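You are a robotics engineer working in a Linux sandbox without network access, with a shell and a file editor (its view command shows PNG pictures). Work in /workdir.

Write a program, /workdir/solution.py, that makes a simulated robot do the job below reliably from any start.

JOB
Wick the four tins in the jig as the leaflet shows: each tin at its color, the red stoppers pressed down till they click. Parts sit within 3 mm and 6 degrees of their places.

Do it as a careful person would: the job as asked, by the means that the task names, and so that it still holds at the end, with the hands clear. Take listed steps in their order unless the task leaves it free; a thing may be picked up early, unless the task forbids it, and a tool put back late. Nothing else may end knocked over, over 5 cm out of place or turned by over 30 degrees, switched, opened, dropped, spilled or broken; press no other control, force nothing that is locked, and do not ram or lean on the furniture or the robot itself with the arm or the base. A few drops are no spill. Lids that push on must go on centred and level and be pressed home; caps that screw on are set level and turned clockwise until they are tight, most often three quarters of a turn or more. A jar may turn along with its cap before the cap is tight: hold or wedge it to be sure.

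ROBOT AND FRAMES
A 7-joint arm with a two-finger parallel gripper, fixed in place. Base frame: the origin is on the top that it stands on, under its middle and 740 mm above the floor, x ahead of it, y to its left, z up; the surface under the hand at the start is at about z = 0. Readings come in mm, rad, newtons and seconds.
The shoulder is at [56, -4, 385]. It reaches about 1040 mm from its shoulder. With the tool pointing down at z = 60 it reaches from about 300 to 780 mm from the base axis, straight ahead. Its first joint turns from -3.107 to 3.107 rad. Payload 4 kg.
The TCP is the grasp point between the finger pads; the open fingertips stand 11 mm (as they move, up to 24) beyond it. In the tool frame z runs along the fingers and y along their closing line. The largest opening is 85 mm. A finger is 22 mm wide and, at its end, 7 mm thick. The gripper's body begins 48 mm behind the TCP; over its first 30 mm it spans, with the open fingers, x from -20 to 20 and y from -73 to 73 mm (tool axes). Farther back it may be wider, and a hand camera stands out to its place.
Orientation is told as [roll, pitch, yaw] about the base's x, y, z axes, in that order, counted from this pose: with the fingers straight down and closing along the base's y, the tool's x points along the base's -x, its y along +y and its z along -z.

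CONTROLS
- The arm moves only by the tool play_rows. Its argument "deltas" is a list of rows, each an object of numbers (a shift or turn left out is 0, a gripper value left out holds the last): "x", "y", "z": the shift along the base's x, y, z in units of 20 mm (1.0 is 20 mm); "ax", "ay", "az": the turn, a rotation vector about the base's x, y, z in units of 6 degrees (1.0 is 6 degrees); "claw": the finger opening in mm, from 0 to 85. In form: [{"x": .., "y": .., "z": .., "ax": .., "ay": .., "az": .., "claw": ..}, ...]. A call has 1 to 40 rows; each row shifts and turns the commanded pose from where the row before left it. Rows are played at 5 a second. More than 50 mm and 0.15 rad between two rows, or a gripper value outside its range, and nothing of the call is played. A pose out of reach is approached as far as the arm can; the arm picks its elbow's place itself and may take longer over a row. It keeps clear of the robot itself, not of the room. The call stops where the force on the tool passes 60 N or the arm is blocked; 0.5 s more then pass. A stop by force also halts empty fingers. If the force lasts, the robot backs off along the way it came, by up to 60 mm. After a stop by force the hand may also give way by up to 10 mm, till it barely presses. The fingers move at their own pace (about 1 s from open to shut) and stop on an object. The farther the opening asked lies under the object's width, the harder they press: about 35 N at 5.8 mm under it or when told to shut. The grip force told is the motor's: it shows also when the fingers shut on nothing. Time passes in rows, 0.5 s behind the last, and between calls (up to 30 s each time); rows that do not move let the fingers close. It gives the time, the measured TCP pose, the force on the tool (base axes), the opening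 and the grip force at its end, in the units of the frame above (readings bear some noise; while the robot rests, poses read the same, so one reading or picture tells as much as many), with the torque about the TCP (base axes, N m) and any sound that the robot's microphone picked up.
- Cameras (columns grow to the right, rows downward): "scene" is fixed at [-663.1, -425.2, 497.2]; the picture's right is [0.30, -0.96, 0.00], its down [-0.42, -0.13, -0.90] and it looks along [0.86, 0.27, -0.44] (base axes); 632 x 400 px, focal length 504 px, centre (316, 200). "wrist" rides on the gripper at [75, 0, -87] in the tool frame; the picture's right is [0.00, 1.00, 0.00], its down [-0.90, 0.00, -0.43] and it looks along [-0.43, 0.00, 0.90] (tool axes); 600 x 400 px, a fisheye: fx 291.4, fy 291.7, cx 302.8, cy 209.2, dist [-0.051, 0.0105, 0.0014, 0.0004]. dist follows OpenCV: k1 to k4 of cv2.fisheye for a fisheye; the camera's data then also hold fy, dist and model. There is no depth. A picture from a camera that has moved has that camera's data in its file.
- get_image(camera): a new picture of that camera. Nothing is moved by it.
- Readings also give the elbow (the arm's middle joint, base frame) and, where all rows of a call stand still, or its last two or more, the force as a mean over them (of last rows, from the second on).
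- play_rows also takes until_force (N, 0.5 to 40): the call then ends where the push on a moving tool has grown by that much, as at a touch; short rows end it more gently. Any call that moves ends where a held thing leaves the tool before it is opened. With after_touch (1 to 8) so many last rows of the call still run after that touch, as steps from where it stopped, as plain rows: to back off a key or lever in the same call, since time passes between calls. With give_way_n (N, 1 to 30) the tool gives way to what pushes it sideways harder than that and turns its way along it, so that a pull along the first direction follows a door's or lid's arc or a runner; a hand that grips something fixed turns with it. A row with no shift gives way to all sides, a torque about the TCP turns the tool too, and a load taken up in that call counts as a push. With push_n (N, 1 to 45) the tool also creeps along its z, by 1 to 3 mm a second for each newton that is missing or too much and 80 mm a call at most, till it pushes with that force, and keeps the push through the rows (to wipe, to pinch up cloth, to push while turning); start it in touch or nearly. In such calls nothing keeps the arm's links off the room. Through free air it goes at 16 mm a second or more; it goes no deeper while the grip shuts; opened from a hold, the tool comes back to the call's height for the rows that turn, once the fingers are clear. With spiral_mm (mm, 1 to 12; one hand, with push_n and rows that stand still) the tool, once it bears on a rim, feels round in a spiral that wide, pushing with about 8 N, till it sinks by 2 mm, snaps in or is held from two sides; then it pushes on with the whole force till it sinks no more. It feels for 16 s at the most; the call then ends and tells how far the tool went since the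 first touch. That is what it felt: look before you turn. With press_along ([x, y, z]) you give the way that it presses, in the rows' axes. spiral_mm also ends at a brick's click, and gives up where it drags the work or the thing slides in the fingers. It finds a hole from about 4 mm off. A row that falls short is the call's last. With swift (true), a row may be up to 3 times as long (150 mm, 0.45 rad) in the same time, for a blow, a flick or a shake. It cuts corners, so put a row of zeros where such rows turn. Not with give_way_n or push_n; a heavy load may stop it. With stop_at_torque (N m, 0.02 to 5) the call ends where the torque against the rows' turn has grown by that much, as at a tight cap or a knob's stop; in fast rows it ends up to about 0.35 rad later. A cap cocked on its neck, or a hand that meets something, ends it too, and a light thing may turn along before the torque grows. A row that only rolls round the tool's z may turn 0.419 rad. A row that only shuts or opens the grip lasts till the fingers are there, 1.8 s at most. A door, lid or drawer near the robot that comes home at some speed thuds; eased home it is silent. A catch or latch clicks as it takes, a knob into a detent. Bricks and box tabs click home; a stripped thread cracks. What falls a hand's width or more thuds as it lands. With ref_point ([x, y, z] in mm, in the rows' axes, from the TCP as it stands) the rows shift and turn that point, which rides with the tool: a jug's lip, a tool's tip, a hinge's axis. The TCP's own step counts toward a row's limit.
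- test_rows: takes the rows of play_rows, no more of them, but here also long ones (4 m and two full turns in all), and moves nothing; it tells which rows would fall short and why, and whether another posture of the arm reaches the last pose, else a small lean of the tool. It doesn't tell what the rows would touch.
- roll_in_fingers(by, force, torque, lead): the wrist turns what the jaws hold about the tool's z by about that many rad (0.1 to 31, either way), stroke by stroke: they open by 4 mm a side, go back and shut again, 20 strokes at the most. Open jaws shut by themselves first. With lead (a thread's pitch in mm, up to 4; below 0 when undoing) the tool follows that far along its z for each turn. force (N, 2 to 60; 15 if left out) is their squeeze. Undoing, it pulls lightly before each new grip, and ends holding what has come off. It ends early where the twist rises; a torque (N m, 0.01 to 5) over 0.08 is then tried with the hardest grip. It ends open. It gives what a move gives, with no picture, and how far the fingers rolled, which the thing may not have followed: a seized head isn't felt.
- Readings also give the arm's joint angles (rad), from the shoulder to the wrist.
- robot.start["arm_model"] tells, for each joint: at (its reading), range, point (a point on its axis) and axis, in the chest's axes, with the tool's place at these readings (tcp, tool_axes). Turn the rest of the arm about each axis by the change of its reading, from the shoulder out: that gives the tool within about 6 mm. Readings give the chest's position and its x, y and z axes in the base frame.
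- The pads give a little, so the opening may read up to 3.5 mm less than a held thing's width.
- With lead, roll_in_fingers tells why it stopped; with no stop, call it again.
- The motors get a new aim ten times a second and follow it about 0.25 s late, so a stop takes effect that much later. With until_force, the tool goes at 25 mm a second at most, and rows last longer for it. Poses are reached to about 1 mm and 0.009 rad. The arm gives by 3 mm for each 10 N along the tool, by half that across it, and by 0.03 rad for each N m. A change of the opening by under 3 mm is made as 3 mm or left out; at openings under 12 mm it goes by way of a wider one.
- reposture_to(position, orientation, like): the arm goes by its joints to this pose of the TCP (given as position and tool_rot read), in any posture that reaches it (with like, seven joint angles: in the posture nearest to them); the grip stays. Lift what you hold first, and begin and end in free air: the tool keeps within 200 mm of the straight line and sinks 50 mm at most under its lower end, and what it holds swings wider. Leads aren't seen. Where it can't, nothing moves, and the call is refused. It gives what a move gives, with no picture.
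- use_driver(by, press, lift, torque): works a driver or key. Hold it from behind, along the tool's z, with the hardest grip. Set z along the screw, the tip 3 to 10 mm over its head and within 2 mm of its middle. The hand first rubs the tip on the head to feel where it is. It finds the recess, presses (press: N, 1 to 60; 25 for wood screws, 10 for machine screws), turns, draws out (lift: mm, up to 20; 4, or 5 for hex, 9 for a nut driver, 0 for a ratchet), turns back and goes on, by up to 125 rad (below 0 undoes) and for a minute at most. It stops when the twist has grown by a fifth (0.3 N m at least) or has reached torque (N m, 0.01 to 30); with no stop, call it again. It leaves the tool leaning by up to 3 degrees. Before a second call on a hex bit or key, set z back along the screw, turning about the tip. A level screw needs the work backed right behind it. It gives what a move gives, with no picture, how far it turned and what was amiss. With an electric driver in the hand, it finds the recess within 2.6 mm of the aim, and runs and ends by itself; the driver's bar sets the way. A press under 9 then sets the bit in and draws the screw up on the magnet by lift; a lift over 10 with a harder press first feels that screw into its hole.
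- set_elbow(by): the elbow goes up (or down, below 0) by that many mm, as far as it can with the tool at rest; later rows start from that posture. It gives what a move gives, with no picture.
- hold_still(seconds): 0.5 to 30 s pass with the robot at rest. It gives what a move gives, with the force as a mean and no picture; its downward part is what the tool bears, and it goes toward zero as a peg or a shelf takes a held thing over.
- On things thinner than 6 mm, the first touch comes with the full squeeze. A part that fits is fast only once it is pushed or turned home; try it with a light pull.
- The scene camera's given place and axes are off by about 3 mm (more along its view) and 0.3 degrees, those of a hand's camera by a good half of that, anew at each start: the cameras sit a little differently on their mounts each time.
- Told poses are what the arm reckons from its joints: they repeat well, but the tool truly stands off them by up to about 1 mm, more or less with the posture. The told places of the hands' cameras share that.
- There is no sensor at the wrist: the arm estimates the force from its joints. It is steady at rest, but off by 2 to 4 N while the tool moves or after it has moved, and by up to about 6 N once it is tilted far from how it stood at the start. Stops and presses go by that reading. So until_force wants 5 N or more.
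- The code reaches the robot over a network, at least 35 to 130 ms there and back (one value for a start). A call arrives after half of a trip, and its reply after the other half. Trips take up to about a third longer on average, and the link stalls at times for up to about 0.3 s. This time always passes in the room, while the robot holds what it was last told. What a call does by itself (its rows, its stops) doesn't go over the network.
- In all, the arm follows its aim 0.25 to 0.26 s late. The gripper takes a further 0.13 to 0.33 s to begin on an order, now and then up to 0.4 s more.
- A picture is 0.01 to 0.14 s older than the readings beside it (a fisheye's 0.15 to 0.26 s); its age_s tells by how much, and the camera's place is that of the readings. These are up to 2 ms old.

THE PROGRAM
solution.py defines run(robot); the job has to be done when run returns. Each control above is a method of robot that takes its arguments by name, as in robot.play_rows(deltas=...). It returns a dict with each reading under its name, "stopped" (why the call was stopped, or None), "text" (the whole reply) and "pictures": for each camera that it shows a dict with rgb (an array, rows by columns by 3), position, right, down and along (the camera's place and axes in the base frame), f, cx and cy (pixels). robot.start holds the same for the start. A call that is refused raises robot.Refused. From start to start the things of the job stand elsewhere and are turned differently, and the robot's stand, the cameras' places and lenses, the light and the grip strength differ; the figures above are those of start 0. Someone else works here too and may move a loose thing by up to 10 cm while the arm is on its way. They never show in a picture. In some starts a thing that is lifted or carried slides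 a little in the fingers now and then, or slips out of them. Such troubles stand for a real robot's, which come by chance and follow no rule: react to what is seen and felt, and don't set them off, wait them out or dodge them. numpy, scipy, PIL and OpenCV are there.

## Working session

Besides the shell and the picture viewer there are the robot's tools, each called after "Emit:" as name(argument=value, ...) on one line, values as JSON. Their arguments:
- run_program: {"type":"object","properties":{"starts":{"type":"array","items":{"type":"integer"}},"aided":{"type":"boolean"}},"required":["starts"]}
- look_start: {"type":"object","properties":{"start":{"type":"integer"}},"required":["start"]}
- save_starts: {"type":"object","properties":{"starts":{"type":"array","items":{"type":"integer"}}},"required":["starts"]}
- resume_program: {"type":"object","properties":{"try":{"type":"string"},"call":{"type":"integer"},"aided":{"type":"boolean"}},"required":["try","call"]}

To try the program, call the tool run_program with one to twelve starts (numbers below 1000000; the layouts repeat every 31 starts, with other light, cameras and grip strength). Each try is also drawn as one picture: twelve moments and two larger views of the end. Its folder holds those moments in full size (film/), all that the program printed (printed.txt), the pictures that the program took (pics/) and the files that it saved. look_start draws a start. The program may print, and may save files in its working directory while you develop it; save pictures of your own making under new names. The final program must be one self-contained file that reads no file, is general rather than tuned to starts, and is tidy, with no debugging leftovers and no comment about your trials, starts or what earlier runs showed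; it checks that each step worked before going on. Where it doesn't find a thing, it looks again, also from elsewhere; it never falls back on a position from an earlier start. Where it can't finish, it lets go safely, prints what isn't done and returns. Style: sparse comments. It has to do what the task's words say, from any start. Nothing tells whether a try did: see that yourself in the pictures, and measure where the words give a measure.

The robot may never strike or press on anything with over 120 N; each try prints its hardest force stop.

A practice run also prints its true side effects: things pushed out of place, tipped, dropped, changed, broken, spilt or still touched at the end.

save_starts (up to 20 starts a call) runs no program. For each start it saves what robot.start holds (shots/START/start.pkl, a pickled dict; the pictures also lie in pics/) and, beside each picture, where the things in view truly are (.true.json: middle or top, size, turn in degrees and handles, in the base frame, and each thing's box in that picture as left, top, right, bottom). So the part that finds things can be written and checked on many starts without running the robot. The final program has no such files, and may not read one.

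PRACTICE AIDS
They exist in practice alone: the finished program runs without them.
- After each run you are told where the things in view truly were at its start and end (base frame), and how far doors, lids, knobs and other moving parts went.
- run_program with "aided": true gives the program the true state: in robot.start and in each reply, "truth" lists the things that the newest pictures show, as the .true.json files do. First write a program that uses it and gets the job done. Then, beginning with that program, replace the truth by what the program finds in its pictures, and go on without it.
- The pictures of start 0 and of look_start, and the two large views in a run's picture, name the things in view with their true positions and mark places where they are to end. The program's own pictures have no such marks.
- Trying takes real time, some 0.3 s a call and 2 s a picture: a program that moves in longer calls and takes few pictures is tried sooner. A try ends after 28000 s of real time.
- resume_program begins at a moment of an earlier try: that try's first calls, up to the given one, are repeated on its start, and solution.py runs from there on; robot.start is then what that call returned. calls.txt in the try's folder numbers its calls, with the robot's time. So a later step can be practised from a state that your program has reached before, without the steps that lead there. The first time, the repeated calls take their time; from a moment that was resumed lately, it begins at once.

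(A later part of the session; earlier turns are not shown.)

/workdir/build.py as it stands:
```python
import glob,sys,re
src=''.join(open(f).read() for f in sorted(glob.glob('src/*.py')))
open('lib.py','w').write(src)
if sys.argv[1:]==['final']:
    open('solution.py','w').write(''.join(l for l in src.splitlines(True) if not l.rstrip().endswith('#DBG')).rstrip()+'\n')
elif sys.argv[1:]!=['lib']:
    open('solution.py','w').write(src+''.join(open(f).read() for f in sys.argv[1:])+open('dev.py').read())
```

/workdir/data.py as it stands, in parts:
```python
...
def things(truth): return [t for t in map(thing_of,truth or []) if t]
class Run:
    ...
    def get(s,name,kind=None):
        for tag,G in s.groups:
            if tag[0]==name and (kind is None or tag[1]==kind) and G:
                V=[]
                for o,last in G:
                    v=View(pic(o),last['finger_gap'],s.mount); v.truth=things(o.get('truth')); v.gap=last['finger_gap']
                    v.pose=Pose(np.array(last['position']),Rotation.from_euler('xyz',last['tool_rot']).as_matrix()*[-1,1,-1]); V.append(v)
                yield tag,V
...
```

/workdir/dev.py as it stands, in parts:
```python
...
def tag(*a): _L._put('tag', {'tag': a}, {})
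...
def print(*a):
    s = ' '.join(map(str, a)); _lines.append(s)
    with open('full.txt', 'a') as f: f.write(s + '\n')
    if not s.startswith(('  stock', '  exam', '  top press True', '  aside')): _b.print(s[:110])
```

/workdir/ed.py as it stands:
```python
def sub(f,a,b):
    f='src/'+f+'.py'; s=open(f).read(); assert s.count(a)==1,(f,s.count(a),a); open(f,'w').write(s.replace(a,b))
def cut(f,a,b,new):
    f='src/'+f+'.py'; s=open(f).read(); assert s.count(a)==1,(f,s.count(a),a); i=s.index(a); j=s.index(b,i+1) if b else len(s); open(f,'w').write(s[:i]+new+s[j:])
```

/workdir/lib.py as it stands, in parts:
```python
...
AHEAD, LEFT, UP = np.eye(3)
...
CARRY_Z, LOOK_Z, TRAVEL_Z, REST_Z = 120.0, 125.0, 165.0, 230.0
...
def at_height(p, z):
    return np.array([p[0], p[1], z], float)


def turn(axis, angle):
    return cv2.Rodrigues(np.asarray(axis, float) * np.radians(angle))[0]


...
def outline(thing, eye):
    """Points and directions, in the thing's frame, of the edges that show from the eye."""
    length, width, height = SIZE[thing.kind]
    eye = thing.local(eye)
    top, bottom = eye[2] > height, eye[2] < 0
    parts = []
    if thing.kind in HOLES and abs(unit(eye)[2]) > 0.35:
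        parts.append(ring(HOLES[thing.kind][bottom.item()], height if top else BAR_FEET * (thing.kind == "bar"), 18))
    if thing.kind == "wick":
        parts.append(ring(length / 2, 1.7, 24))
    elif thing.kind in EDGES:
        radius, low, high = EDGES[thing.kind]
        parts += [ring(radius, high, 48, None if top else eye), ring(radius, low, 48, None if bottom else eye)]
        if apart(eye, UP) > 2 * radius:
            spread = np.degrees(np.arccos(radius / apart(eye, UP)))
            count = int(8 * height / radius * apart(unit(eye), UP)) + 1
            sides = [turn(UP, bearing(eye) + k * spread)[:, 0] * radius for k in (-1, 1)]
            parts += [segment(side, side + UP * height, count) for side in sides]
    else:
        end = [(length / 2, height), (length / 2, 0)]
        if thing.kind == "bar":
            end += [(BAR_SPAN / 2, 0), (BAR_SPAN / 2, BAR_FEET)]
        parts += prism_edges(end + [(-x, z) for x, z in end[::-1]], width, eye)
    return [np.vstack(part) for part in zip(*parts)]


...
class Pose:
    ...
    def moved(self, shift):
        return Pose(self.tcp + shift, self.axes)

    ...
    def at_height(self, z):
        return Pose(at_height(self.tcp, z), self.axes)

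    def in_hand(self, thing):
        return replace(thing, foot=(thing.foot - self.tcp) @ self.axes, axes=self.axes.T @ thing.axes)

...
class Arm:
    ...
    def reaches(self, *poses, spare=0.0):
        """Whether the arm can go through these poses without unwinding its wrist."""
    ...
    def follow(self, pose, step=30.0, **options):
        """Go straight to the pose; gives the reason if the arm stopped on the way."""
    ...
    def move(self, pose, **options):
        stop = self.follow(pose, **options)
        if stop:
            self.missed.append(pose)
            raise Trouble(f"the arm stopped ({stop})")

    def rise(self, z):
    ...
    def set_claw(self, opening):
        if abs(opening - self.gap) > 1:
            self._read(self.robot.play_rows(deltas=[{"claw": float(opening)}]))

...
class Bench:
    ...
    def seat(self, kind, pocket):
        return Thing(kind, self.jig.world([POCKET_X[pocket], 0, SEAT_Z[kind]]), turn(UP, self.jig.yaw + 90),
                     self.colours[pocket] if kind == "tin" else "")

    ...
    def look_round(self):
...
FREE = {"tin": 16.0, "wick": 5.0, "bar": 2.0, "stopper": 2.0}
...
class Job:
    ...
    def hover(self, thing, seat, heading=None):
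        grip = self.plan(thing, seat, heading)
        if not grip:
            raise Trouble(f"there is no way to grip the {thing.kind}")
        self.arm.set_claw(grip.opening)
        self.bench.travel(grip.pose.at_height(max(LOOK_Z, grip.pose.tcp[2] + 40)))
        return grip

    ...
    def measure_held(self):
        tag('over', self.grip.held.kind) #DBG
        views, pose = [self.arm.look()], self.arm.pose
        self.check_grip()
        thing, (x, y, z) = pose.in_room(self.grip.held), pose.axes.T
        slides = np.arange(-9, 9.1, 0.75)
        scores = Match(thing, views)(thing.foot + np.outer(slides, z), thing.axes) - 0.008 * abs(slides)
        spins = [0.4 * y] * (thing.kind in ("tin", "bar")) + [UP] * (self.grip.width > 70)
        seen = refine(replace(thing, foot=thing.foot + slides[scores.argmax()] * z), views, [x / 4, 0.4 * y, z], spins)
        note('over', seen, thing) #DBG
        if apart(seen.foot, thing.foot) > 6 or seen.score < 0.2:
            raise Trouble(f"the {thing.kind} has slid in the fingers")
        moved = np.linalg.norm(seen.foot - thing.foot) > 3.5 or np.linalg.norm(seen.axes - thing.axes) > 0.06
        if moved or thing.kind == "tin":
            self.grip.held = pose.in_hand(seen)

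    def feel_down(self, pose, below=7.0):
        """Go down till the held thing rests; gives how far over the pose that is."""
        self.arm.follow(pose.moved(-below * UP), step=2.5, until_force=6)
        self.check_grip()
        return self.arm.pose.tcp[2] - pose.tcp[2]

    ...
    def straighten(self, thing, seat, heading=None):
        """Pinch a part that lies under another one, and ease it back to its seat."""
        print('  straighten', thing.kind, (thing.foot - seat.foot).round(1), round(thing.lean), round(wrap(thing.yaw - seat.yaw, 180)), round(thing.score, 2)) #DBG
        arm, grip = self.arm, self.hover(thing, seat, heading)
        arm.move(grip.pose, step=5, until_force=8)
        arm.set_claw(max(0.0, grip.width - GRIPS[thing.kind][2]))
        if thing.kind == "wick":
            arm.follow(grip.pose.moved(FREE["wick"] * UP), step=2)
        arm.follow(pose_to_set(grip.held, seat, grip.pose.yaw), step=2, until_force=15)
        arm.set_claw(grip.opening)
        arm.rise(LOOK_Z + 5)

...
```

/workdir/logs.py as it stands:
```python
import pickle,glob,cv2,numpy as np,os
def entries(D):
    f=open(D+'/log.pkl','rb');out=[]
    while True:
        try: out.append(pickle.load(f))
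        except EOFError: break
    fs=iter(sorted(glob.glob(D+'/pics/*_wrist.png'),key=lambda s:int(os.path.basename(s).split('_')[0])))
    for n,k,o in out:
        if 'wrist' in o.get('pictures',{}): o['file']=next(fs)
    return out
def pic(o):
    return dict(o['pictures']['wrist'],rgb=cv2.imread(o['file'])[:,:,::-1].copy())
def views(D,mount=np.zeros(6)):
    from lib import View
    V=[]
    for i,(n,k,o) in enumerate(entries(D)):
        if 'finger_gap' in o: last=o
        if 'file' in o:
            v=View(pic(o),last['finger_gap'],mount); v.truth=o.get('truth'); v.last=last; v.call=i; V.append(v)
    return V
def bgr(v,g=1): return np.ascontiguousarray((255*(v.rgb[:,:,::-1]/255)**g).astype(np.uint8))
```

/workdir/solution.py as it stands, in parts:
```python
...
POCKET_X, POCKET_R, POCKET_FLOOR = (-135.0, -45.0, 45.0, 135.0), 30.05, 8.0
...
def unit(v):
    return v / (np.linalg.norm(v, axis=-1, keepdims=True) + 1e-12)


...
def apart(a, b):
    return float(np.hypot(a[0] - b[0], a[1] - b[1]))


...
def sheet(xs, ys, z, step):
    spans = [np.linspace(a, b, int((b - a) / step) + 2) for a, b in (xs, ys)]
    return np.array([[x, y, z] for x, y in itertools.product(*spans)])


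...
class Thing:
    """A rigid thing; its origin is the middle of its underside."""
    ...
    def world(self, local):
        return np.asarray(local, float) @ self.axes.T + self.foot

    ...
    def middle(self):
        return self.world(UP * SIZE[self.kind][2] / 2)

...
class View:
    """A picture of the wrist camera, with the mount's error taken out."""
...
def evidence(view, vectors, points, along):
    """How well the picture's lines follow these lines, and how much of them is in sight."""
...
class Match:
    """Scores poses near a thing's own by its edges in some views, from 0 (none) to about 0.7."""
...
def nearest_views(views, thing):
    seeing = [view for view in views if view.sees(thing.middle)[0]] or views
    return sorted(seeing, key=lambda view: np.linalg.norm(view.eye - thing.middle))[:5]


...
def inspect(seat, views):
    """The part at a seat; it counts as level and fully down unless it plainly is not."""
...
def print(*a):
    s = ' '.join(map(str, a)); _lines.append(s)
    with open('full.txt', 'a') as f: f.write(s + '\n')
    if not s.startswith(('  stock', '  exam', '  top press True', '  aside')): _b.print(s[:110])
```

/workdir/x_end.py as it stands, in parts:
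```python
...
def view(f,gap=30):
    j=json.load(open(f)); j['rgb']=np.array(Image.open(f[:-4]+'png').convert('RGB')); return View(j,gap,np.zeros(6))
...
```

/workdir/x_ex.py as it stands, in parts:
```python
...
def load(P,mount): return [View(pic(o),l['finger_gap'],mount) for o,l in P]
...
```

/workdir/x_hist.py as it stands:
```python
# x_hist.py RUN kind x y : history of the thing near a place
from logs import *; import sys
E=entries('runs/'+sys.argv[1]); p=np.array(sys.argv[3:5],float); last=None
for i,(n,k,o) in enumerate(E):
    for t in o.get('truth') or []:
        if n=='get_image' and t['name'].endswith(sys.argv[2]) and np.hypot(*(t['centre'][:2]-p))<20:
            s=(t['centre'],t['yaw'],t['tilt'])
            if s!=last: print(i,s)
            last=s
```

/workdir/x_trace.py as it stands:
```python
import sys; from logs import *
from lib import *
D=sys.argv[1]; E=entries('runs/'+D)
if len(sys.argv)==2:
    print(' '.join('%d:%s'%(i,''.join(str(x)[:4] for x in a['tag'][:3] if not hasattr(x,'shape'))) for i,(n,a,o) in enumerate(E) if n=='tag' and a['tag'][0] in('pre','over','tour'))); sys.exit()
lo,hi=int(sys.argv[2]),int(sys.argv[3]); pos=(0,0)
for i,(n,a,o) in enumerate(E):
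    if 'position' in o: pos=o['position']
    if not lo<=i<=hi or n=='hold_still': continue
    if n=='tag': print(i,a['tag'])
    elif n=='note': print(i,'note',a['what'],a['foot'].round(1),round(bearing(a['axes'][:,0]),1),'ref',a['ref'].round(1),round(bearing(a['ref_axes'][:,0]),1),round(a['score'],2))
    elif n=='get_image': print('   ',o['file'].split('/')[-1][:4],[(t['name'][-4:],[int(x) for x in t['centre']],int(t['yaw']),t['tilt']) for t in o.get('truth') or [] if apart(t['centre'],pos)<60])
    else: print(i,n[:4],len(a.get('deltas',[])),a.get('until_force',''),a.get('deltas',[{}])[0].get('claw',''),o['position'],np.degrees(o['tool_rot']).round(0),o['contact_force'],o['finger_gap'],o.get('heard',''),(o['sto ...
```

```bash
cd /workdir && cat > probe.py <<'EOF'
import numpy as np
def run(robot):
    s = robot.hold_still(seconds=0.5)
    r = robot.get_image(camera="wrist")
    print(s["position"], np.degrees(s["tool_rot"]).round(1), s["contact_force"], s["finger_gap"], robot.start.get("heard"))
    for t in r["truth"]:
        if np.hypot(*np.subtract(t["centre"], s["position"])[:2]) < 25: print(t["name"], t["centre"], t["yaw"], "tilt", t["tilt"])
EOF
cp probe.py solution.py; python3 x_trace.py 032_start13013 | tail -c 60; N=$(python3 x_trace.py 032_start13013 | awk '{print $NF}' | cut -d: -f1); python3 x_trace.py 032_start13013 $N $((N+24)) | cut -c1-200
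```

```text
:overstop 646:prestop 665:overstop 692:prestop 712:overstop
712 ('over', 'stopper')
    637_ [(' tin', [283, 496, 29], -72, 0), (' bar', [284, 496, 51], 180, 0), ('wick', [283, 496, 49], 113, 0), ('pper', [284, 496, 102], -37, 1)]
715 note over [281.2 494.9  93.8] 29.8 ref [283.4 495.8  96.9] 29.8 0.38
716 play 1   [295.7, 502.1, 125.1] [   0.  -12. -150.] [-0.2, 0.7, 0.8] 13.2  
717 play 18 6  [295.2, 503.0, 87.9] [   0.  -12. -150.] [-0.6, -0.4, 1.1] 14.8  stopped in row 18: the force on the tool
718 play 3   [294.7, 501.2, 87.2] [  -0.  -12. -150.] [-0.4, 1.0, 4.1] 14.8  
719 play 2   [294.6, 501.1, 87.0] [  -0.  -12. -150.] [-0.2, 0.8, 7.1] 14.8  
720 play 2   [294.9, 501.0, 86.9] [  -0.  -12. -150.] [-0.4, 0.8, 10.7] 14.8  
721 play 2   [294.8, 500.8, 86.7] [  -0.  -12. -150.] [-0.6, 0.7, 15.5] 14.8  
722 play 2   [294.6, 500.8, 86.7] [  -0.  -12. -150.] [-0.5, 0.1, 18.0] 14.8  
723 play 2   [294.7, 500.8, 85.9] [  -0.  -12. -150.] [0.1, 0.1, 20.7] 14.8 snap 
724 play 6   [295.1, 501.9, 86.9] [   0.  -12. -150.] [-1.6, -1.8, -0.4] 14.8  
725 play 1  28.0 [295.5, 502.3, 88.0] [   0.  -12. -150.] [-0.9, -0.8, -0.7] 28.0  
726 play 2   [296.0, 502.9, 129.6] [  -0.  -12. -150.] [1.5, 1.4, 0.4] 28.0  
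727 ('post', 'stopper', 3)
728 play 2   [273.3, 541.6, 130.2] [   0.  -12. -150.] [0.7, 0.6, -0.8] 28.0  
    651_ [(' tin', [284, 495, 29], -71, 0), (' bar', [284, 497, 51], -178, 0), ('wick', [284, 496, 49], 113, 0), ('pper', [284, 496, 64], -38, 0)]
731 play 4   [317.7, 464.3, 129.2] [  -0.  -12. -150.] [0.4, -0.8, 0.3] 28.0  
    654_ [(' tin', [284, 495, 29], -71, 0), (' bar', [284, 497, 51], -178, 0), ('wick', [284, 496, 49], 113, 0), ('pper', [284, 496, 64], -38, 0)]
734 play 2   [296.6, 502.7, 130.6] [  -0.  -12. -150.] [-0.1, 0.7, 0.3] 28.0  
735 note post [283.2 496.   57. ] 179.9 ref [283.2 495.8  57. ] 179.9 0.55
736 play 2   [295.4, 502.8, 164.7] [  -0.  -12. -150.] [0.5, 2.4, 0.0] 28.0  
```

Emit:
resume_program(try="030_start13013", call=676, aided=true)

```text
start 13013: the program ran to its end; ended at 971 s after 2 calls; force stops 0; side effects: wick stop is still touched; picture: runs/033_start13013/film.png
truly, at the start (base frame, mm): teal tin middle [405.0, 541.0, 21.0], turned -57.0 degrees; waxed wick middle [349.0, 470.0, 37.0], turned -173.0 degrees; wick bar middle [363.0, 30.0, 6.0], turned 86.0 degrees; pink tin middle [206.0, 748.0, 21.0], turned -128.0 degrees; waxed wick middle [398.0, 400.0, 41.0], turned -90.0 degrees; wick bar middle [190.0, -46.0, 6.0], turned -152.0 degrees; yellow tin middle [357.0, 656.0, 21.0], turned -120.0 degrees; waxed wick middle [450.0, 330.0, 37.0], turned 90.0 degrees; wick bar middle [429.0, 149.0, 6.0], turned 105.0 degrees; blue tin middle [172.0, 516.0, 21.0], turned 149.0 degrees; waxed wick middle [442.0, 278.0, 37.0], turned 104.0 degrees; wick bar middle [309.0, 71.0, 6.0], turned -102.0 degrees; red wick stopper middle [336.0, 260.0, 7.0], turned -71.0 degrees; red wick stopper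 middle [255.0, 108.0, 7.0], turned -18.0 degrees; red wick stopper middle [363.0, 214.0, 7.0], turned -108.0 degrees; red wick stopper middle [383.0, 127.0, 7.0], turned 176.0 degrees
truly, at the end (base frame, mm): teal tin middle [284.0, 495.0, 29.0], turned -70.0 degrees; waxed wick middle [283.0, 316.0, 49.0], turned -172.0 degrees; wick bar middle [284.0, 316.0, 51.0], turned -180.0 degrees; pink tin middle [283.0, 406.0, 29.0], turned -160.0 degrees; waxed wick middle [283.0, 406.0, 49.0], turned -83.0 degrees; wick bar middle [285.0, 496.0, 51.0], turned -178.0 degrees; yellow tin middle [283.0, 315.0, 29.0], turned -131.0 degrees; waxed wick middle [286.0, 496.0, 48.0], turned 115.0 degrees; wick bar middle [283.0, 406.0, 51.0], turned 180.0 degrees; blue tin middle [282.0, 225.0, 29.0], turned 119.0 degrees; waxed wick middle [283.0, 226.0, 49.0], turned 112.0 degrees; wick bar middle [283.0, 226.0, 51.0], turned 0.0 degrees; red wick stopper middle [286.0, 496.0, 63.0], turned -38.0 degrees; red wick stopper middle [283.0, 406.0, 64.0], turned 10.0 degrees; red wick stopper middle [283.0, 316.0, 64.0], turned -91.0 degrees; red wick stopper middle [283.0, 226.0, 64.0], turned -157.0 degrees
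[294.4, 500.3, 86.0] [  -0.6  -11.8 -149.6] [-2.3, 0.4, 21.4] 14.8 snap
teal tin [284.0, 495.0, 29.0] -70.0 tilt 0
wick bar [285.0, 496.0, 51.0] -178.0 tilt 0
waxed wick [286.0, 496.0, 48.0] 115.0 tilt 1
red wick stopper [286.0, 496.0, 63.0] -38.0 tilt 0
```

Emit:
resume_program(try="030_start13013", call=679, aided=true)

```text
start 13013: the program ran to its end; ended at 975 s after 2 calls; force stops 0; side effects: none; picture: runs/034_start13013/film.png
truly, at the start (base frame, mm): teal tin middle [405.0, 541.0, 21.0], turned -57.0 degrees; waxed wick middle [349.0, 470.0, 37.0], turned -173.0 degrees; wick bar middle [363.0, 30.0, 6.0], turned 86.0 degrees; pink tin middle [206.0, 748.0, 21.0], turned -128.0 degrees; waxed wick middle [398.0, 400.0, 41.0], turned -90.0 degrees; wick bar middle [190.0, -46.0, 6.0], turned -152.0 degrees; yellow tin middle [357.0, 656.0, 21.0], turned -120.0 degrees; waxed wick middle [450.0, 330.0, 37.0], turned 90.0 degrees; wick bar middle [429.0, 149.0, 6.0], turned 105.0 degrees; blue tin middle [172.0, 516.0, 21.0], turned 149.0 degrees; waxed wick middle [442.0, 278.0, 37.0], turned 104.0 degrees; wick bar middle [309.0, 71.0, 6.0], turned -102.0 degrees; red wick stopper middle [336.0, 260.0, 7.0], turned -71.0 degrees; red wick stopper middle [255.0, 108.0, 7.0], turned -18.0 degrees; red wick stopper middle [363.0, 214.0, 7.0], turned -108.0 degrees; red wick stopper middle [383.0, 127.0, 7.0], turned 176.0 degrees
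truly, at the end (base frame, mm): teal tin middle [284.0, 495.0, 29.0], turned -71.0 degrees; waxed wick middle [283.0, 316.0, 49.0], turned -172.0 degrees; wick bar middle [284.0, 316.0, 51.0], turned -180.0 degrees; pink tin middle [283.0, 406.0, 29.0], turned -160.0 degrees; waxed wick middle [283.0, 406.0, 49.0], turned -83.0 degrees; wick bar middle [282.0, 495.0, 51.0], turned -177.0 degrees; yellow tin middle [283.0, 315.0, 29.0], turned -131.0 degrees; waxed wick middle [282.0, 495.0, 50.0], turned 115.0 degrees; wick bar middle [283.0, 406.0, 51.0], turned 180.0 degrees; blue tin middle [282.0, 225.0, 29.0], turned 119.0 degrees; waxed wick middle [283.0, 226.0, 49.0], turned 112.0 degrees; wick bar middle [283.0, 226.0, 51.0], turned 0.0 degrees; red wick stopper middle [281.0, 494.0, 65.0], turned -38.0 degrees; red wick stopper middle [283.0, 406.0, 64.0], turned 10.0 degrees; red wick stopper middle [283.0, 316.0, 64.0], turned -91.0 degrees; red wick stopper middle [283.0, 226.0, 64.0], turned -157.0 degrees
[296.0, 501.8, 130.1] [-1.000e-01 -1.220e+01 -1.498e+02] [0.9, 1.5, -1.0] 28.0 None
teal tin [284.0, 495.0, 29.0] -71.0 tilt 0
wick bar [282.0, 495.0, 51.0] -177.0 tilt 0
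waxed wick [282.0, 495.0, 50.0] 115.0 tilt 7
red wick stopper [281.0, 494.0, 65.0] -38.0 tilt 7
```

```bash
cd /workdir && cat > probe.py <<'EOF'
import numpy as np
def show(robot):
    s = robot.hold_still(seconds=0.5)
    r = robot.get_image(camera="wrist")
    print(s["position"], s["contact_force"], s["finger_gap"], [(t["name"][-4:], t["centre"], t["tilt"]) for t in r["truth"] if np.hypot(*np.subtract(t["centre"], s["position"])[:2]) < 25])
def run(robot):
    show(robot)
    robot.play_rows(deltas=[{"claw": 28.0}])
    show(robot)
EOF
cp probe.py solution.py
```

```text
(no output)
```

Emit:
resume_program(try="030_start13013", call=677, aided=true)

```text
start 13013: the program ran to its end; ended at 975 s after 5 calls; force stops 0; side effects: none; picture: runs/035_start13013/film.png
truly, at the start (base frame, mm): teal tin middle [405.0, 541.0, 21.0], turned -57.0 degrees; waxed wick middle [349.0, 470.0, 37.0], turned -173.0 degrees; wick bar middle [363.0, 30.0, 6.0], turned 86.0 degrees; pink tin middle [206.0, 748.0, 21.0], turned -128.0 degrees; waxed wick middle [398.0, 400.0, 41.0], turned -90.0 degrees; wick bar middle [190.0, -46.0, 6.0], turned -152.0 degrees; yellow tin middle [357.0, 656.0, 21.0], turned -120.0 degrees; waxed wick middle [450.0, 330.0, 37.0], turned 90.0 degrees; wick bar middle [429.0, 149.0, 6.0], turned 105.0 degrees; blue tin middle [172.0, 516.0, 21.0], turned 149.0 degrees; waxed wick middle [442.0, 278.0, 37.0], turned 104.0 degrees; wick bar middle [309.0, 71.0, 6.0], turned -102.0 degrees; red wick stopper middle [336.0, 260.0, 7.0], turned -71.0 degrees; red wick stopper middle [255.0, 108.0, 7.0], turned -18.0 degrees; red wick stopper middle [363.0, 214.0, 7.0], turned -108.0 degrees; red wick stopper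 middle [383.0, 127.0, 7.0], turned 176.0 degrees
truly, at the end (base frame, mm): teal tin middle [284.0, 495.0, 29.0], turned -71.0 degrees; waxed wick middle [283.0, 316.0, 49.0], turned -172.0 degrees; wick bar middle [284.0, 316.0, 51.0], turned -180.0 degrees; pink tin middle [283.0, 406.0, 29.0], turned -160.0 degrees; waxed wick middle [283.0, 406.0, 49.0], turned -83.0 degrees; wick bar middle [284.0, 496.0, 51.0], turned -177.0 degrees; yellow tin middle [283.0, 315.0, 29.0], turned -131.0 degrees; waxed wick middle [285.0, 496.0, 49.0], turned 114.0 degrees; wick bar middle [283.0, 406.0, 51.0], turned 180.0 degrees; blue tin middle [282.0, 225.0, 29.0], turned 119.0 degrees; waxed wick middle [283.0, 226.0, 49.0], turned 112.0 degrees; wick bar middle [283.0, 226.0, 51.0], turned 0.0 degrees; red wick stopper middle [285.0, 496.0, 64.0], turned -38.0 degrees; red wick stopper middle [283.0, 406.0, 64.0], turned 10.0 degrees; red wick stopper middle [283.0, 316.0, 64.0], turned -91.0 degrees; red wick stopper middle [283.0, 226.0, 64.0], turned -157.0 degrees
[295.6, 501.7, 88.8] [-2.4, 0.5, 1.3] 14.8 [(' tin', [284.0, 495.0, 29.0], 0), (' bar', [286.0, 497.0, 52.0], 2), ('wick', [287.0, 497.0, 51.0], 1), ('pper', [287.0, 497.0, 66.0], 1)]
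[295.7, 501.5, 88.4] [0.7, 0.8, -1.0] 28.0 [(' tin', [284.0, 495.0, 29.0], 0), (' bar', [284.0, 496.0, 51.0], 0), ('wick', [285.0, 496.0, 49.0], 0), ('pper', [285.0, 496.0, 64.0], 0)]
```

```bash
cd /workdir && cp final_028.py solution.py && cat > x_over.py <<'EOF'
from data import *; import sys,pickle
rows=[]
for D in sorted(sum((glob.glob('runs/%s*'%p) for p in sys.argv[2:]),[])):
    R=Run(D.split('/')[1])
    for i,(n,k,o) in enumerate(R.E):
        if 'finger_gap' in o: last=o
        if 'file' in o: G=o
        if n=='note' and k['what']=='over' and k['kind']!='tin':
            seen=Thing(k['kind'],k['foot'],k['axes']); ref=Thing(k['kind'],k['ref'],k['ref_axes'])
            T=[t for t in things(G['truth']) if t.kind==k['kind'] and np.linalg.norm(t.middle-ref.middle)<20]
            if not T: continue
            c=np.array(T[0].t['centre']); d=np.linalg.norm(seen.foot-ref.foot)
            gain=np.nan
            if d>2.5 or apart(ref.middle,c)>2:
                V=[View(pic(G),last['finger_gap'],R.mount)]; gain=k['score']-Match(ref,V)(ref.foot,ref.axes)[0]
            rows.append((D[5:],i,k['kind'],d,np.linalg.norm(seen.axes-ref.axes),apart(ref.middle,c),apart(seen.middle,c),c[2]-ref.middle[2],c[2]-seen.middle[2],k['score'],gain))
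pickle.dump(rows,open(sys.argv[1],'wb'))
EOF
OMP_NUM_THREADS=1 python3 x_over.py /tmp/a.pk 014 015 016 017 018 019 02{0,1,2,3} & OMP_NUM_THREADS=1 python3 x_over.py /tmp/b.pk 024 025 026 027 028 032; wait
python3 - <<'EOF'
import pickle,numpy as np
R=pickle.load(open('/tmp/a.pk','rb'))+pickle.load(open('/tmp/b.pk','rb'))
for kind in('wick','bar','stopper'):
    r=[x for x in R if x[2]==kind]; a=np.array([x[3:] for x in r]); print(kind,len(r),'ref err',np.percentile(a[:,2],[50,90,99]).round(1),'seen err',np.percentile(a[:,3],[50,90,99]).round(1))
    for x in r:
        if x[3]>3.5 or x[4]>.06 or x[5]>2.6: print('  ',x[0],x[1],np.round(x[3:],2).tolist())
EOF
```

```text
Traceback (most recent call last):
  File "/workdir/x_over.py", line 4, in <module>
    R=Run(D.split('/')[1])
  File "/workdir/data.py", line 10, in __init__
    s.D=D; s.E=E=entries('runs/'+D); s.start=E[0][2]; s.groups=[]; s.Refused=KeyError
                 ~~~~~~~^^^^^^^^^^^
  File "/workdir/logs.py", line 3, in entries
    f=open(D+'/log.pkl','rb');out=[]
FileNotFoundError: [Errno 2] No such file or directory: 'runs/016_start19/log.pkl'
Traceback (most recent call last):
  File "<stdin>", line 2, in <module>
FileNotFoundError: [Errno 2] No such file or directory: '/tmp/a.pk'
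```

```bash
cd /workdir && OMP_NUM_THREADS=1 python3 x_over.py /tmp/a.pk 014 015 017 018 019 02{0,1,2,3} 2>&1 | tail -1
cat > x_over2.py <<'EOF'
import pickle,numpy as np
R=pickle.load(open('/tmp/a.pk','rb'))+pickle.load(open('/tmp/b.pk','rb'))
print('d dax referr seenerr dzref dzseen score gain')
for kind in('wick','bar','stopper'):
    r=[x for x in R if x[2]==kind]; a=np.array([x[3:] for x in r]); print(kind,len(r),'ref err',np.percentile(a[:,2],[50,90,99]).round(1),'seen err',np.percentile(a[:,3],[50,90,99]).round(1))
    for x in r:
        if x[3]>3.5 or x[4]>.06 or x[5]>2.8: print('  ',x[0],x[1],*np.round(x[3:],2).tolist())
EOF
python3 x_over2.py
```

```text
d dax referr seenerr dzref dzseen score gain
wick 298 ref err [0.6 1.1 1.6] seen err [0.9 1.6 2.6]
   014_start24 297 3.52 0.0 0.42 1.86 0.05 3.22 0.41 0.02
   023_start36 306 3.75 0.0 0.46 1.95 0.76 -2.65 0.64 0.06
   023_start40 819 2.11 0.0 3.25 2.93 -0.24 -1.66 0.44 0.39
   023_start47 664 3.6 0.0 2.26 1.57 0.73 4.17 0.02 0.06
   023_start62 438 3.62 0.0 0.73 0.5 0.21 -3.39 0.61 0.19
   024_start133 343 3.61 0.0 0.25 1.21 -1.25 2.19 0.5 0.03
   024_start133 456 5.45 0.0 1.6 3.16 -0.33 -2.98 0.42 0.44
   024_start141 337 3.6 0.0 0.68 1.85 -1.25 2.08 0.52 0.06
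   026_start149 259 5.2 0.0 0.67 1.51 -0.05 5.06 0.46 0.09
   027_start149 334 4.02 0.0 0.58 1.07 -0.05 3.84 0.43 0.07
   032_start15015 305 4.06 0.0 1.05 2.95 -0.25 3.32 0.42 0.04
bar 304 ref err [0.7 1.3 2.4] seen err [1.3 2.3 3.4]
   014_start20 461 3.85 0.0 4.07 2.6 -2.88 -6.4 0.14 0.08
   014_start24 377 3.03 0.06 0.89 2.37 1.41 3.91 0.54 0.09
   014_start25 459 4.82 0.02 0.64 2.17 -2.86 1.65 0.49 0.42
   014_start28 507 5.08 0.0 1.35 2.8 -2.96 1.85 0.51 0.33
   014_start6 555 3.58 0.06 0.98 3.56 -1.79 0.95 0.43 0.17
   017_start11 1465 3.78 0.05 0.84 3.2 -1.02 1.63 0.52 0.1
   017_start11 1633 0.51 0.15 1.29 1.23 -0.66 -0.35 0.46 nan
   017_start22 1684 3.25 0.07 0.58 2.24 1.17 3.32 0.46 0.16
   018_start94 612 1.93 0.14 0.53 1.7 -0.01 0.48 0.43 nan
   018_start96 498 0.9 0.15 0.61 0.79 -1.12 -0.25 0.43 nan
   018_start98 418 4.54 0.01 0.8 1.3 -3.3 0.77 0.5 0.33
   023_start43 1178 4.23 0.01 1.05 1.18 4.31 0.12 0.5 0.28
   024_start138 500 1.29 0.13 2.33 2.8 -0.81 0.38 0.49 0.3
   025_start145 507 1.37 0.14 0.8 1.1 -0.48 -1.61 0.53 nan
   025_start147 507 1.64 0.15 0.68 1.58 -1.0 -0.31 0.48 nan
   025_start148 387 2.21 0.07 1.22 1.71 1.11 3.19 0.54 nan
   025_start148 428 3.78 0.05 1.93 2.62 0.31 3.99 0.49 0.2
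   025_start148 506 1.66 0.11 1.54 2.68 -2.39 -2.69 0.33 nan
   025_start150 379 2.88 0.11 4.93 2.61 0.97 3.19 0.46 0.25
   026_start135 460 3.83 0.05 0.22 2.16 -1.14 2.05 0.5 0.25
   026_start149 950 1.08 0.12 0.26 0.86 -0.49 -0.91 0.43 nan
   026_start149 985 1.24 0.06 0.48 0.68 -0.27 0.9 0.41 nan
   027_start149 763 1.7 0.06 0.59 1.86 0.22 1.46 0.45 nan
   027_start151 811 1.07 0.03 2.88 3.17 0.53 0.63 0.41 0.03
   032_start15015 503 1.09 0.14 2.44 3.01 -1.26 -0.41 0.47 0.22
stopper 284 ref err [0.6 1.3 1.9] seen err [1.4 2.4 3.1]
   017_start22 2034 3.53 0.0 0.31 0.76 3.31 -0.09 0.39 0.46
   025_start150 914 4.13 0.0 0.66 2.78 -1.53 2.0 0.37 0.16
   027_start149 1124 3.7 0.0 0.4 2.19 -1.23 1.83 0.38 0.13
   028_start22 923 3.57 0.0 0.23 2.4 0.16 2.99 0.38 0.04
   032_start13013 715 3.95 0.0 0.65 3.03 -1.42 1.73 0.38 0.14
```

```bash
cd /workdir && cat > p20.py <<'EOF'
from ed import *
cut('j_job', '        moved = np.linalg.norm(seen.foot - thing.foot) > 3.5', '\n    def feel_down', '''        shift = seen.middle - thing.middle
        if thing.kind == "tin":
            self.grip.held = pose.in_hand(seen)
        elif np.linalg.norm(shift) > 3.5 or np.linalg.norm(seen.axes - thing.axes) > 0.08:
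            # Across the fingers, a small part's place is known better from the pick.
            self.grip.held = pose.in_hand(replace(seen, foot=seen.foot - shift + z * (shift @ z)))
''')
sub('j_job', '''        if thing.kind == "wick":
            arm.follow(grip.pose.moved(FREE["wick"] * UP), step=2)
''', '''        if thing.kind != "bar":
            arm.follow(grip.pose.moved(FREE[thing.kind] * UP), step=2)
''')
sub('j_job', 'Pinch a part that lies under another one, and ease it back to its seat.', 'Pinch a part that cannot be lifted out, and ease it back to its seat.')
EOF
python3 p20.py; cat > t_tilt.py <<'EOF'


_fit = Job.fit
_done = set()
def _tilt(self, seat, rng):
    arm = self.arm
    grip = self.hover(seat, seat, rng.uniform(0, 180))
    arm.move(grip.pose, step=5, until_force=12)
    arm.set_claw(0)
    c = at_height(seat.foot, rng.uniform(40, 56))
    arm.follow(arm.aim.moved(3 * UP), step=2)
    R = turn(arm.aim.axes[:, 1], rng.uniform(8, 13))
    P = [Pose(c + r @ (arm.aim.tcp - c), r @ arm.aim.axes) for r in (R, R.T)]
    P = [p for p in P if arm.reaches(p)] or [arm.aim]
    arm.follow(P[rng.integers(len(P))], step=1)
    arm.follow(arm.aim.moved(-1.5 * UP), step=2)
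    arm.set_claw(grip.opening)
    arm.follow(grip.pose.moved(15 * UP))
    arm.rise(LOOK_Z + 5)
    return grip.pose.yaw
def _fit2(self, seat, wick):
    _fit(self, seat, wick)
    key = seat.kind, tuple(seat.foot.round())
    if seat.kind != 'stopper' or key in _done: return
    _done.add(key)
    rng = np.random.default_rng(int(abs(seat.foot[0]) * 1000) + len(_done))
    for _ in range(2):
        way = _tilt(self, seat, rng)
        tag('lean', 'a', seat.foot); self.bench.look_round()
        self.hover(seat, seat, way + 70)
        tag('lean', 'b', seat.foot); self.bench.look_round()
        self.straighten(seat, seat, way + 90); self.straighten(seat, seat, way)
        tag('lean', 'c', seat.foot); self.bench.look_round()
Job.fit = _fit2
EOF
sed -i "s/'  aside'))/'  aside', '  straighten'))/" dev.py; python3 build.py t_tilt.py
```

```text
(no output)
```

Emit:
run_program(starts=[13013,15015,2002], aided=true)

```text
start 13013: the program ran to its end; ended at 1453 s after 1054 calls; force stops 0; side effects: none; picture: runs/036_start13013/film.png
truly, at the start (base frame, mm): teal tin middle [405.0, 541.0, 21.0], turned -57.0 degrees; waxed wick middle [349.0, 470.0, 37.0], turned -173.0 degrees; wick bar middle [363.0, 30.0, 6.0], turned 86.0 degrees; pink tin middle [206.0, 748.0, 21.0], turned -128.0 degrees; waxed wick middle [398.0, 400.0, 41.0], turned -90.0 degrees; wick bar middle [190.0, -46.0, 6.0], turned -152.0 degrees; yellow tin middle [357.0, 656.0, 21.0], turned -120.0 degrees; waxed wick middle [450.0, 330.0, 37.0], turned 90.0 degrees; wick bar middle [429.0, 149.0, 6.0], turned 105.0 degrees; blue tin middle [172.0, 516.0, 21.0], turned 149.0 degrees; waxed wick middle [442.0, 278.0, 37.0], turned 104.0 degrees; wick bar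 middle [309.0, 71.0, 6.0], turned -102.0 degrees; red wick stopper middle [336.0, 260.0, 7.0], turned -71.0 degrees; red wick stopper middle [255.0, 108.0, 7.0], turned -18.0 degrees; red wick stopper middle [363.0, 214.0, 7.0], turned -108.0 degrees; red wick stopper middle [383.0, 127.0, 7.0], turned 176.0 degrees
truly, at the end (base frame, mm): teal tin middle [283.0, 495.0, 29.0], turned -56.0 degrees; waxed wick middle [283.0, 316.0, 51.0], turned -162.0 degrees; wick bar middle [283.0, 316.0, 51.0], turned -179.0 degrees; pink tin middle [283.0, 405.0, 29.0], turned -121.0 degrees; waxed wick middle [283.0, 405.0, 49.0], turned -82.0 degrees; wick bar middle [283.0, 496.0, 51.0], turned -179.0 degrees; yellow tin middle [283.0, 315.0, 29.0], turned -128.0 degrees; waxed wick middle [283.0, 496.0, 49.0], turned 104.0 degrees; wick bar middle [283.0, 406.0, 51.0], turned 180.0 degrees; blue tin middle [284.0, 225.0, 29.0], turned 114.0 degrees; waxed wick middle [284.0, 225.0, 49.0], turned 122.0 degrees; wick bar middle [284.0, 225.0, 51.0], turned 2.0 degrees; red wick stopper middle [283.0, 496.0, 64.0], turned -44.0 degrees; red wick stopper middle [283.0, 405.0, 64.0], turned 11.0 degrees; red wick stopper middle [283.0, 315.0, 66.0], turned -81.0 degrees; red wick stopper middle [284.0, 225.0, 64.0], turned -151.0 degrees
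Looking again: the arm stopped (stopped in row 17: the force on the tool changed by as much as was asked; the 
  post stopper d2.3 s0.41
  over stopper d3.0 s0.28
  over stopper d2.6 s0.39
All four tins are wicked.

start 15015: the program ran to its end; ended at 1376 s after 1058 calls; force stops 0; side effects: none; picture: runs/036_start15015/film.png
truly, at the start (base frame, mm): teal tin middle [330.0, 424.0, 21.0], turned -86.0 degrees; waxed wick middle [409.0, 466.0, 37.0], turned -78.0 degrees; wick bar middle [470.0, -71.0, 6.0], turned 137.0 degrees; pink tin middle [171.0, 637.0, 21.0], turned 159.0 degrees; waxed wick middle [407.0, 267.0, 37.0], turned 111.0 degrees; wick bar middle [306.0, 18.0, 6.0], turned -146.0 degrees; yellow tin middle [370.0, 532.0, 21.0], turned -162.0 degrees; waxed wick middle [286.0, 260.0, 37.0], turned 41.0 degrees; wick bar middle [278.0, -127.0, 6.0], turned -157.0 degrees; blue tin middle [79.0, 494.0, 21.0], turned -128.0 degrees; waxed wick middle [316.0, 208.0, 37.0], turned -81.0 degrees; wick bar middle [150.0, -15.0, 6.0], turned 106.0 degrees; red wick stopper middle [341.0, 91.0, 7.0], turned -59.0 degrees; red wick stopper middle [215.0, 15.0, 7.0], turned -164.0 degrees; red wick stopper middle [401.0, 112.0, 7.0], turned -90.0 degrees; red wick stopper middle [393.0, 48.0, 7.0], turned 174.0 degrees
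truly, at the end (base frame, mm): teal tin middle [233.0, 395.0, 29.0], turned -69.0 degrees; wick bar middle [232.0, 215.0, 51.0], turned -179.0 degrees; pink tin middle [233.0, 305.0, 29.0], turned 152.0 degrees; waxed wick middle [231.0, 216.0, 49.0], turned 140.0 degrees; wick bar middle [233.0, 125.0, 51.0], turned 178.0 degrees; yellow tin middle [232.0, 215.0, 29.0], turned -176.0 degrees; waxed wick middle [232.0, 395.0, 49.0], turned 71.0 degrees; wick bar middle [233.0, 305.0, 51.0], turned 2.0 degrees; blue tin middle [234.0, 125.0, 29.0], turned -172.0 degrees; waxed wick middle [233.0, 306.0, 49.0], turned -49.0 degrees; wick bar middle [233.0, 395.0, 51.0], turned 179.0 degrees; red wick stopper middle [233.0, 125.0, 64.0], turned -39.0 degrees; red wick stopper middle [232.0, 395.0, 64.0], turned -89.0 degrees; red wick stopper middle [233.0, 306.0, 64.0], turned -52.0 degrees; red wick stopper middle [231.0, 216.0, 64.0], turned -105.0 degrees; wick rest middle [348.0, 275.0, 4.0], turned -90.0 degrees
  tin dz 5.5 [0. 0.] tilt 10
  tin dz 5.8 [0. 0.] tilt 10
Looking again: the arm stopped (stopped in row 17: the force on the tool changed by as much as was asked; the 
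  way [6]
All four tins are wicked.

start 2002: the program ran to its end; ended at 1497 s after 1091 calls; force stops 0; side effects: none; picture: runs/036_start2002/film.png
truly, at the start (base frame, mm): teal tin middle [625.0, 165.0, 21.0], turned 36.0 degrees; waxed wick middle [610.0, 36.0, 37.0], turned 128.0 degrees; wick bar middle [379.0, -277.0, 6.0], turned 128.0 degrees; pink tin middle [623.0, 419.0, 21.0], turned 177.0 degrees; waxed wick middle [563.0, -15.0, 37.0], turned 72.0 degrees; wick bar middle [178.0, -217.0, 6.0], turned -61.0 degrees; yellow tin middle [755.0, 144.0, 21.0], turned 118.0 degrees; waxed wick middle [494.0, 1.0, 41.0], turned -135.0 degrees; wick bar middle [233.0, -128.0, 6.0], turned -76.0 degrees; blue tin middle [474.0, 290.0, 21.0], turned 22.0 degrees; waxed wick middle [422.0, 10.0, 37.0], turned 110.0 degrees; wick bar middle [341.0, -351.0, 6.0], turned -119.0 degrees; red wick stopper middle [382.0, -85.0, 7.0], turned 10.0 degrees; red wick stopper middle [343.0, -59.0, 7.0], turned -171.0 degrees; red wick stopper middle [511.0, -67.0, 7.0], turned -35.0 degrees; red wick stopper middle [418.0, -162.0, 7.0], turned 97.0 degrees
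truly, at the end (base frame, mm): teal tin middle [515.0, 185.0, 29.0], turned 37.0 degrees; waxed wick middle [452.0, 120.0, 49.0], turned 144.0 degrees; wick bar middle [325.0, -6.0, 51.0], turned 135.0 degrees; pink tin middle [452.0, 121.0, 29.0], turned 159.0 degrees; waxed wick middle [389.0, 57.0, 49.0], turned 93.0 degrees; wick bar middle [388.0, 57.0, 51.0], turned -47.0 degrees; yellow tin middle [388.0, 57.0, 29.0], turned 96.0 degrees; wick bar middle [451.0, 121.0, 51.0], turned -44.0 degrees; blue tin middle [324.0, -6.0, 29.0], turned -12.0 degrees; waxed wick middle [516.0, 185.0, 49.0], turned 125.0 degrees; wick bar middle [516.0, 185.0, 51.0], turned -43.0 degrees; red wick stopper middle [325.0, -5.0, 64.0], turned 16.0 degrees; red wick stopper middle [516.0, 185.0, 64.0], turned -125.0 degrees; red wick stopper middle [389.0, 57.0, 64.0], turned -4.0 degrees; red wick stopper middle [452.0, 121.0, 64.0], turned 128.0 degrees; wick rest middle [511.0, 19.0, 4.0], turned -135.0 degrees
  at bar d4.0 s0.06
Looking again: the bar is no longer where it was.
  stopper dz 2.0 [0. 0.] tilt 12
All four tins are wicked.
```

```bash
cd /workdir && cp final_028.py solution.py && cat > x_tilt.py <<'EOF'
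from data import *; import sys,pickle
def tip(top,views):
    views, ways = nearest_views(views, top), unit(sheet((-9, 9), (-9, 9), 29, 0.8))[:, None]
    rods = ways * np.linspace(2, 15, 10)[:, None]
    scores = np.zeros(len(ways))
    for root in top.world(sheet((-1, 1), (-1, 1), 13, 1.1)):
        sides = [(view, root + side * unit(np.cross(UP, view.eye - root))) for view in views for side in (-1.25, 1.25)]
        found, seen = np.sum([evidence(view, view.crisp_borders, start + rods, ways) for view, start in sides], axis=0)
        scores = np.maximum(scores, found / (seen + 0.2))
    upright = ways[:, 0, 2] > np.cos(np.radians(3))
    return scores.max()-scores[upright].max(), np.degrees(np.arccos(ways[scores.argmax(),0,2]))
def whole(top,views):
    views=nearest_views(views,top); wick=Thing('wick',at_height(top.foot,12)); m=Match(wick,views); S=[]
    ways=unit(sheet((-10,10),(-10,10),48,1.3)); sh=sheet((-.8,.8),(-.8,.8),0,1)
    for w in ways:
        ax=cv2.Rodrigues(np.cross(UP,w))[0]
        S.append(m(at_height(top.middle,63.5+10*np.hypot(*w[:2]))-51.5*w+sh,ax).max())
    S=np.array(S); up=ways[:,2]>np.cos(np.radians(2.5))
    return S.max()-S[up].max(), np.degrees(np.arccos(ways[S.argmax(),2])), S[up].max()
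def samples(prefixes):
  for D in sorted(sum((glob.glob('runs/%s*'%p) for p in prefixes),[])):
    R=Run(D.split('/')[1])
    for tag,G in R.groups:
        if tag[0]=='lean': foot=tag[2]
        elif tag[:2]==('post','stopper'): foot=R.jig.world([POCKET_X[tag[2]],0,57])
        else: continue
        G=G[:2]; V=[View(pic(o),l['finger_gap'],R.mount) for o,l in G]
        T=[t for o,l in G for t in things(o['truth']) if t.kind=='stopper' and np.linalg.norm(t.foot-foot)<12]
        if T: yield D,tag,Thing('stopper',foot),V,T[0]
if __name__=='__main__':
    rows=[]
    for D,tag,seat,V,T in samples(sys.argv[2:]):
        top=inspect(seat,V)
        rows.append((D[5:],tag[1][0],T.t['tilt'],top.lean,*tip(top,V),*whole(top,V)))
    pickle.dump(rows,open(sys.argv[1],'wb'))
EOF
OMP_NUM_THREADS=1 python3 x_tilt.py /tmp/c.pk 036 018 & OMP_NUM_THREADS=1 python3 x_tilt.py /tmp/d.pk 024 025 032; wait
cat > x_tilt2.py <<'EOF'
import pickle,numpy as np
R=pickle.load(open('/tmp/c.pk','rb'))+pickle.load(open('/tmp/d.pk','rb'))
print(' '.join('%s%d'%r[1:3] for r in R if r[0][:3]=='036'))
a=np.array([r[2:] for r in R]); np.set_printoptions(suppress=True,precision=2,linewidth=150)
u=a[a[:,0]<3]; print(len(u)); print(np.percentile(u,[1,50,90,97,100],axis=0))
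for r in sorted(a[a[:,0]>=3].tolist()): print('%d l%d tip %.2f %d whole %.2f %d %.2f'%tuple(r))
EOF
python3 x_tilt2.py
```

```text
a10 b10 c0 a8 b8 c0 s0 a13 b13 c0 a8 b8 c4 s4 a10 b10 c0 a9 b9 c0 s0 a3 b3 c0 a10 b10 c0 s0 a9 b9 c0 a11 b11 c0 s0 a12 b12 c0 a11 b11 c0 s0 a12 b12 c0 a13 b13 c0 s0 a10 b10 c0 a9 b9 c0 s0 a11 b11 c1 a10 b10 c0 s0 a4 b4 c0 a10 b10 c0 s0 a10 b10 c0 a11 b11 c1 s1 a10 b10 c0 a8 b8 c0 s0
161
[[ 0.    0.    0.    1.09  0.    0.    0.07]
 [ 0.    0.    0.    2.44  0.    1.49  0.31]
 [ 0.    0.    0.01  5.45  0.08  7.56  0.38]
 [ 0.2   0.    0.02  7.78  0.12 12.12  0.42]
 [ 1.    0.    0.03 21.93  0.25 16.42  0.45]]
3 l0 tip 0.01 5 whole 0.02 2 0.31
3 l0 tip 0.02 5 whole 0.00 2 0.23
4 l0 tip 0.00 5 whole 0.07 4 0.31
4 l0 tip 0.01 7 whole 0.00 2 0.49
4 l0 tip 0.01 3 whole 0.03 2 0.21
4 l0 tip 0.01 4 whole 0.04 2 0.20
8 l0 tip 0.01 7 whole 0.08 13 0.14
8 l0 tip 0.03 8 whole 0.05 9 0.23
8 l0 tip 0.04 12 whole 0.06 10 0.23
8 l0 tip 0.08 8 whole 0.12 5 0.22
8 l0 tip 0.11 8 whole 0.16 8 0.12
8 l0 tip 0.28 8 whole 0.09 7 0.25
9 l0 tip 0.21 8 whole 0.02 14 0.25
9 l8 tip 0.13 10 whole 0.08 7 0.15
9 l8 tip 0.17 10 whole 0.04 6 0.28
9 l8 tip 0.11 8 whole 0.11 9 0.24
9 l9 tip 0.06 7 whole 0.13 10 0.17
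9 l9 tip 0.10 10 whole 0.06 7 0.17
10 l0 tip 0.00 3 whole 0.07 11 0.19
10 l0 tip 0.03 8 whole 0.02 7 0.19
10 l0 tip 0.07 5 whole 0.13 11 0.11
10 l0 tip 0.08 10 whole 0.15 12 0.08
10 l0 tip 0.18 15 whole 0.09 9 0.13
10 l0 tip 0.23 9 whole 0.00 2 0.28
10 l0 tip 0.24 9 whole 0.10 10 0.13
10 l0 tip 0.36 23 whole 0.03 14 0.23
10 l8 tip 0.18 11 whole 0.05 5 0.19
10 l8 tip 0.20 9 whole 0.00 2 0.36
10 l8 tip 0.14 10 whole 0.11 11 0.20
10 l8 tip 0.05 14 whole 0.13 10 0.23
10 l9 tip 0.12 9 whole 0.03 4 0.23
10 l9 tip 0.10 17 whole 0.15 9 0.09
10 l9 tip 0.17 10 whole 0.11 9 0.14
10 l9 tip 0.12 12 whole 0.17 9 0.12
11 l0 tip 0.04 11 whole 0.02 5 0.23
11 l0 tip 0.22 21 whole 0.14 12 0.26
11 l7 tip 0.22 10 whole 0.17 9 0.15
11 l8 tip 0.23 12 whole 0.03 2 0.25
11 l8 tip 0.06 17 whole 0.33 11 0.10
11 l8 tip 0.18 11 whole 0.12 11 0.24
11 l9 tip 0.10 11 whole 0.17 11 0.13
11 l10 tip 0.17 11 whole 0.11 9 0.17
12 l9 tip 0.19 12 whole 0.05 8 0.24
12 l10 tip 0.26 12 whole 0.17 9 0.09
12 l10 tip 0.27 12 whole 0.07 11 0.18
12 l10 tip 0.25 14 whole 0.00 4 0.27
13 l0 tip 0.01 11 whole 0.07 12 0.17
13 l8 tip 0.11 7 whole 0.06 7 0.21
13 l11 tip 0.28 13 whole 0.08 7 0.18
13 l11 tip 0.17 14 whole 0.22 13 0.05
```

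```bash
cd /workdir && python3 - <<'EOF'
from data import *
for D in ('036_start13013','036_start15015'):
    R=Run(D)
    for i,(n,k,o) in enumerate(R.E):
        if n=='tag': t=k['tag'][:2]
        if n=='play_rows' and k.get('until_force') in (8,12) and o['stopped']: print(D,i,t,k['until_force'],len(k['deltas']),o['position'],np.degrees(o['tool_rot']).round(),o['finger_gap'])
R=Run('036_start13013')
print([(i,k['tag'][1:]) for i,(n,k,o) in enumerate(R.E) if n=='tag' and k['tag'][:2]==('post','stopper')])
EOF
python3 x_hist.py 036_start13013 stopper 283 315 | tail -8
```

```text
036_start13013 165 ('pre', 'tin') 12 17 [405.7, 543.2, 55.6] [  -1.    0. -120.] 70.8
036_start15015 173 ('pre', 'tin') 12 17 [330.0, 423.2, 56.5] [   0.    0. -120.] 69.9
[(734, ('stopper', 0)), (889, ('stopper', 1)), (1045, ('stopper', 2)), (1203, ('stopper', 3))]
767 ([283.0, 315.0, 104.0], -93.0, 0)
793 ([278.0, 317.0, 65.0], -91.0, 13)
830 ([283.0, 316.0, 64.0], -91.0, 0)
849 ([286.0, 314.0, 65.0], -88.0, 8)
884 ([283.0, 315.0, 66.0], -81.0, 4)
```

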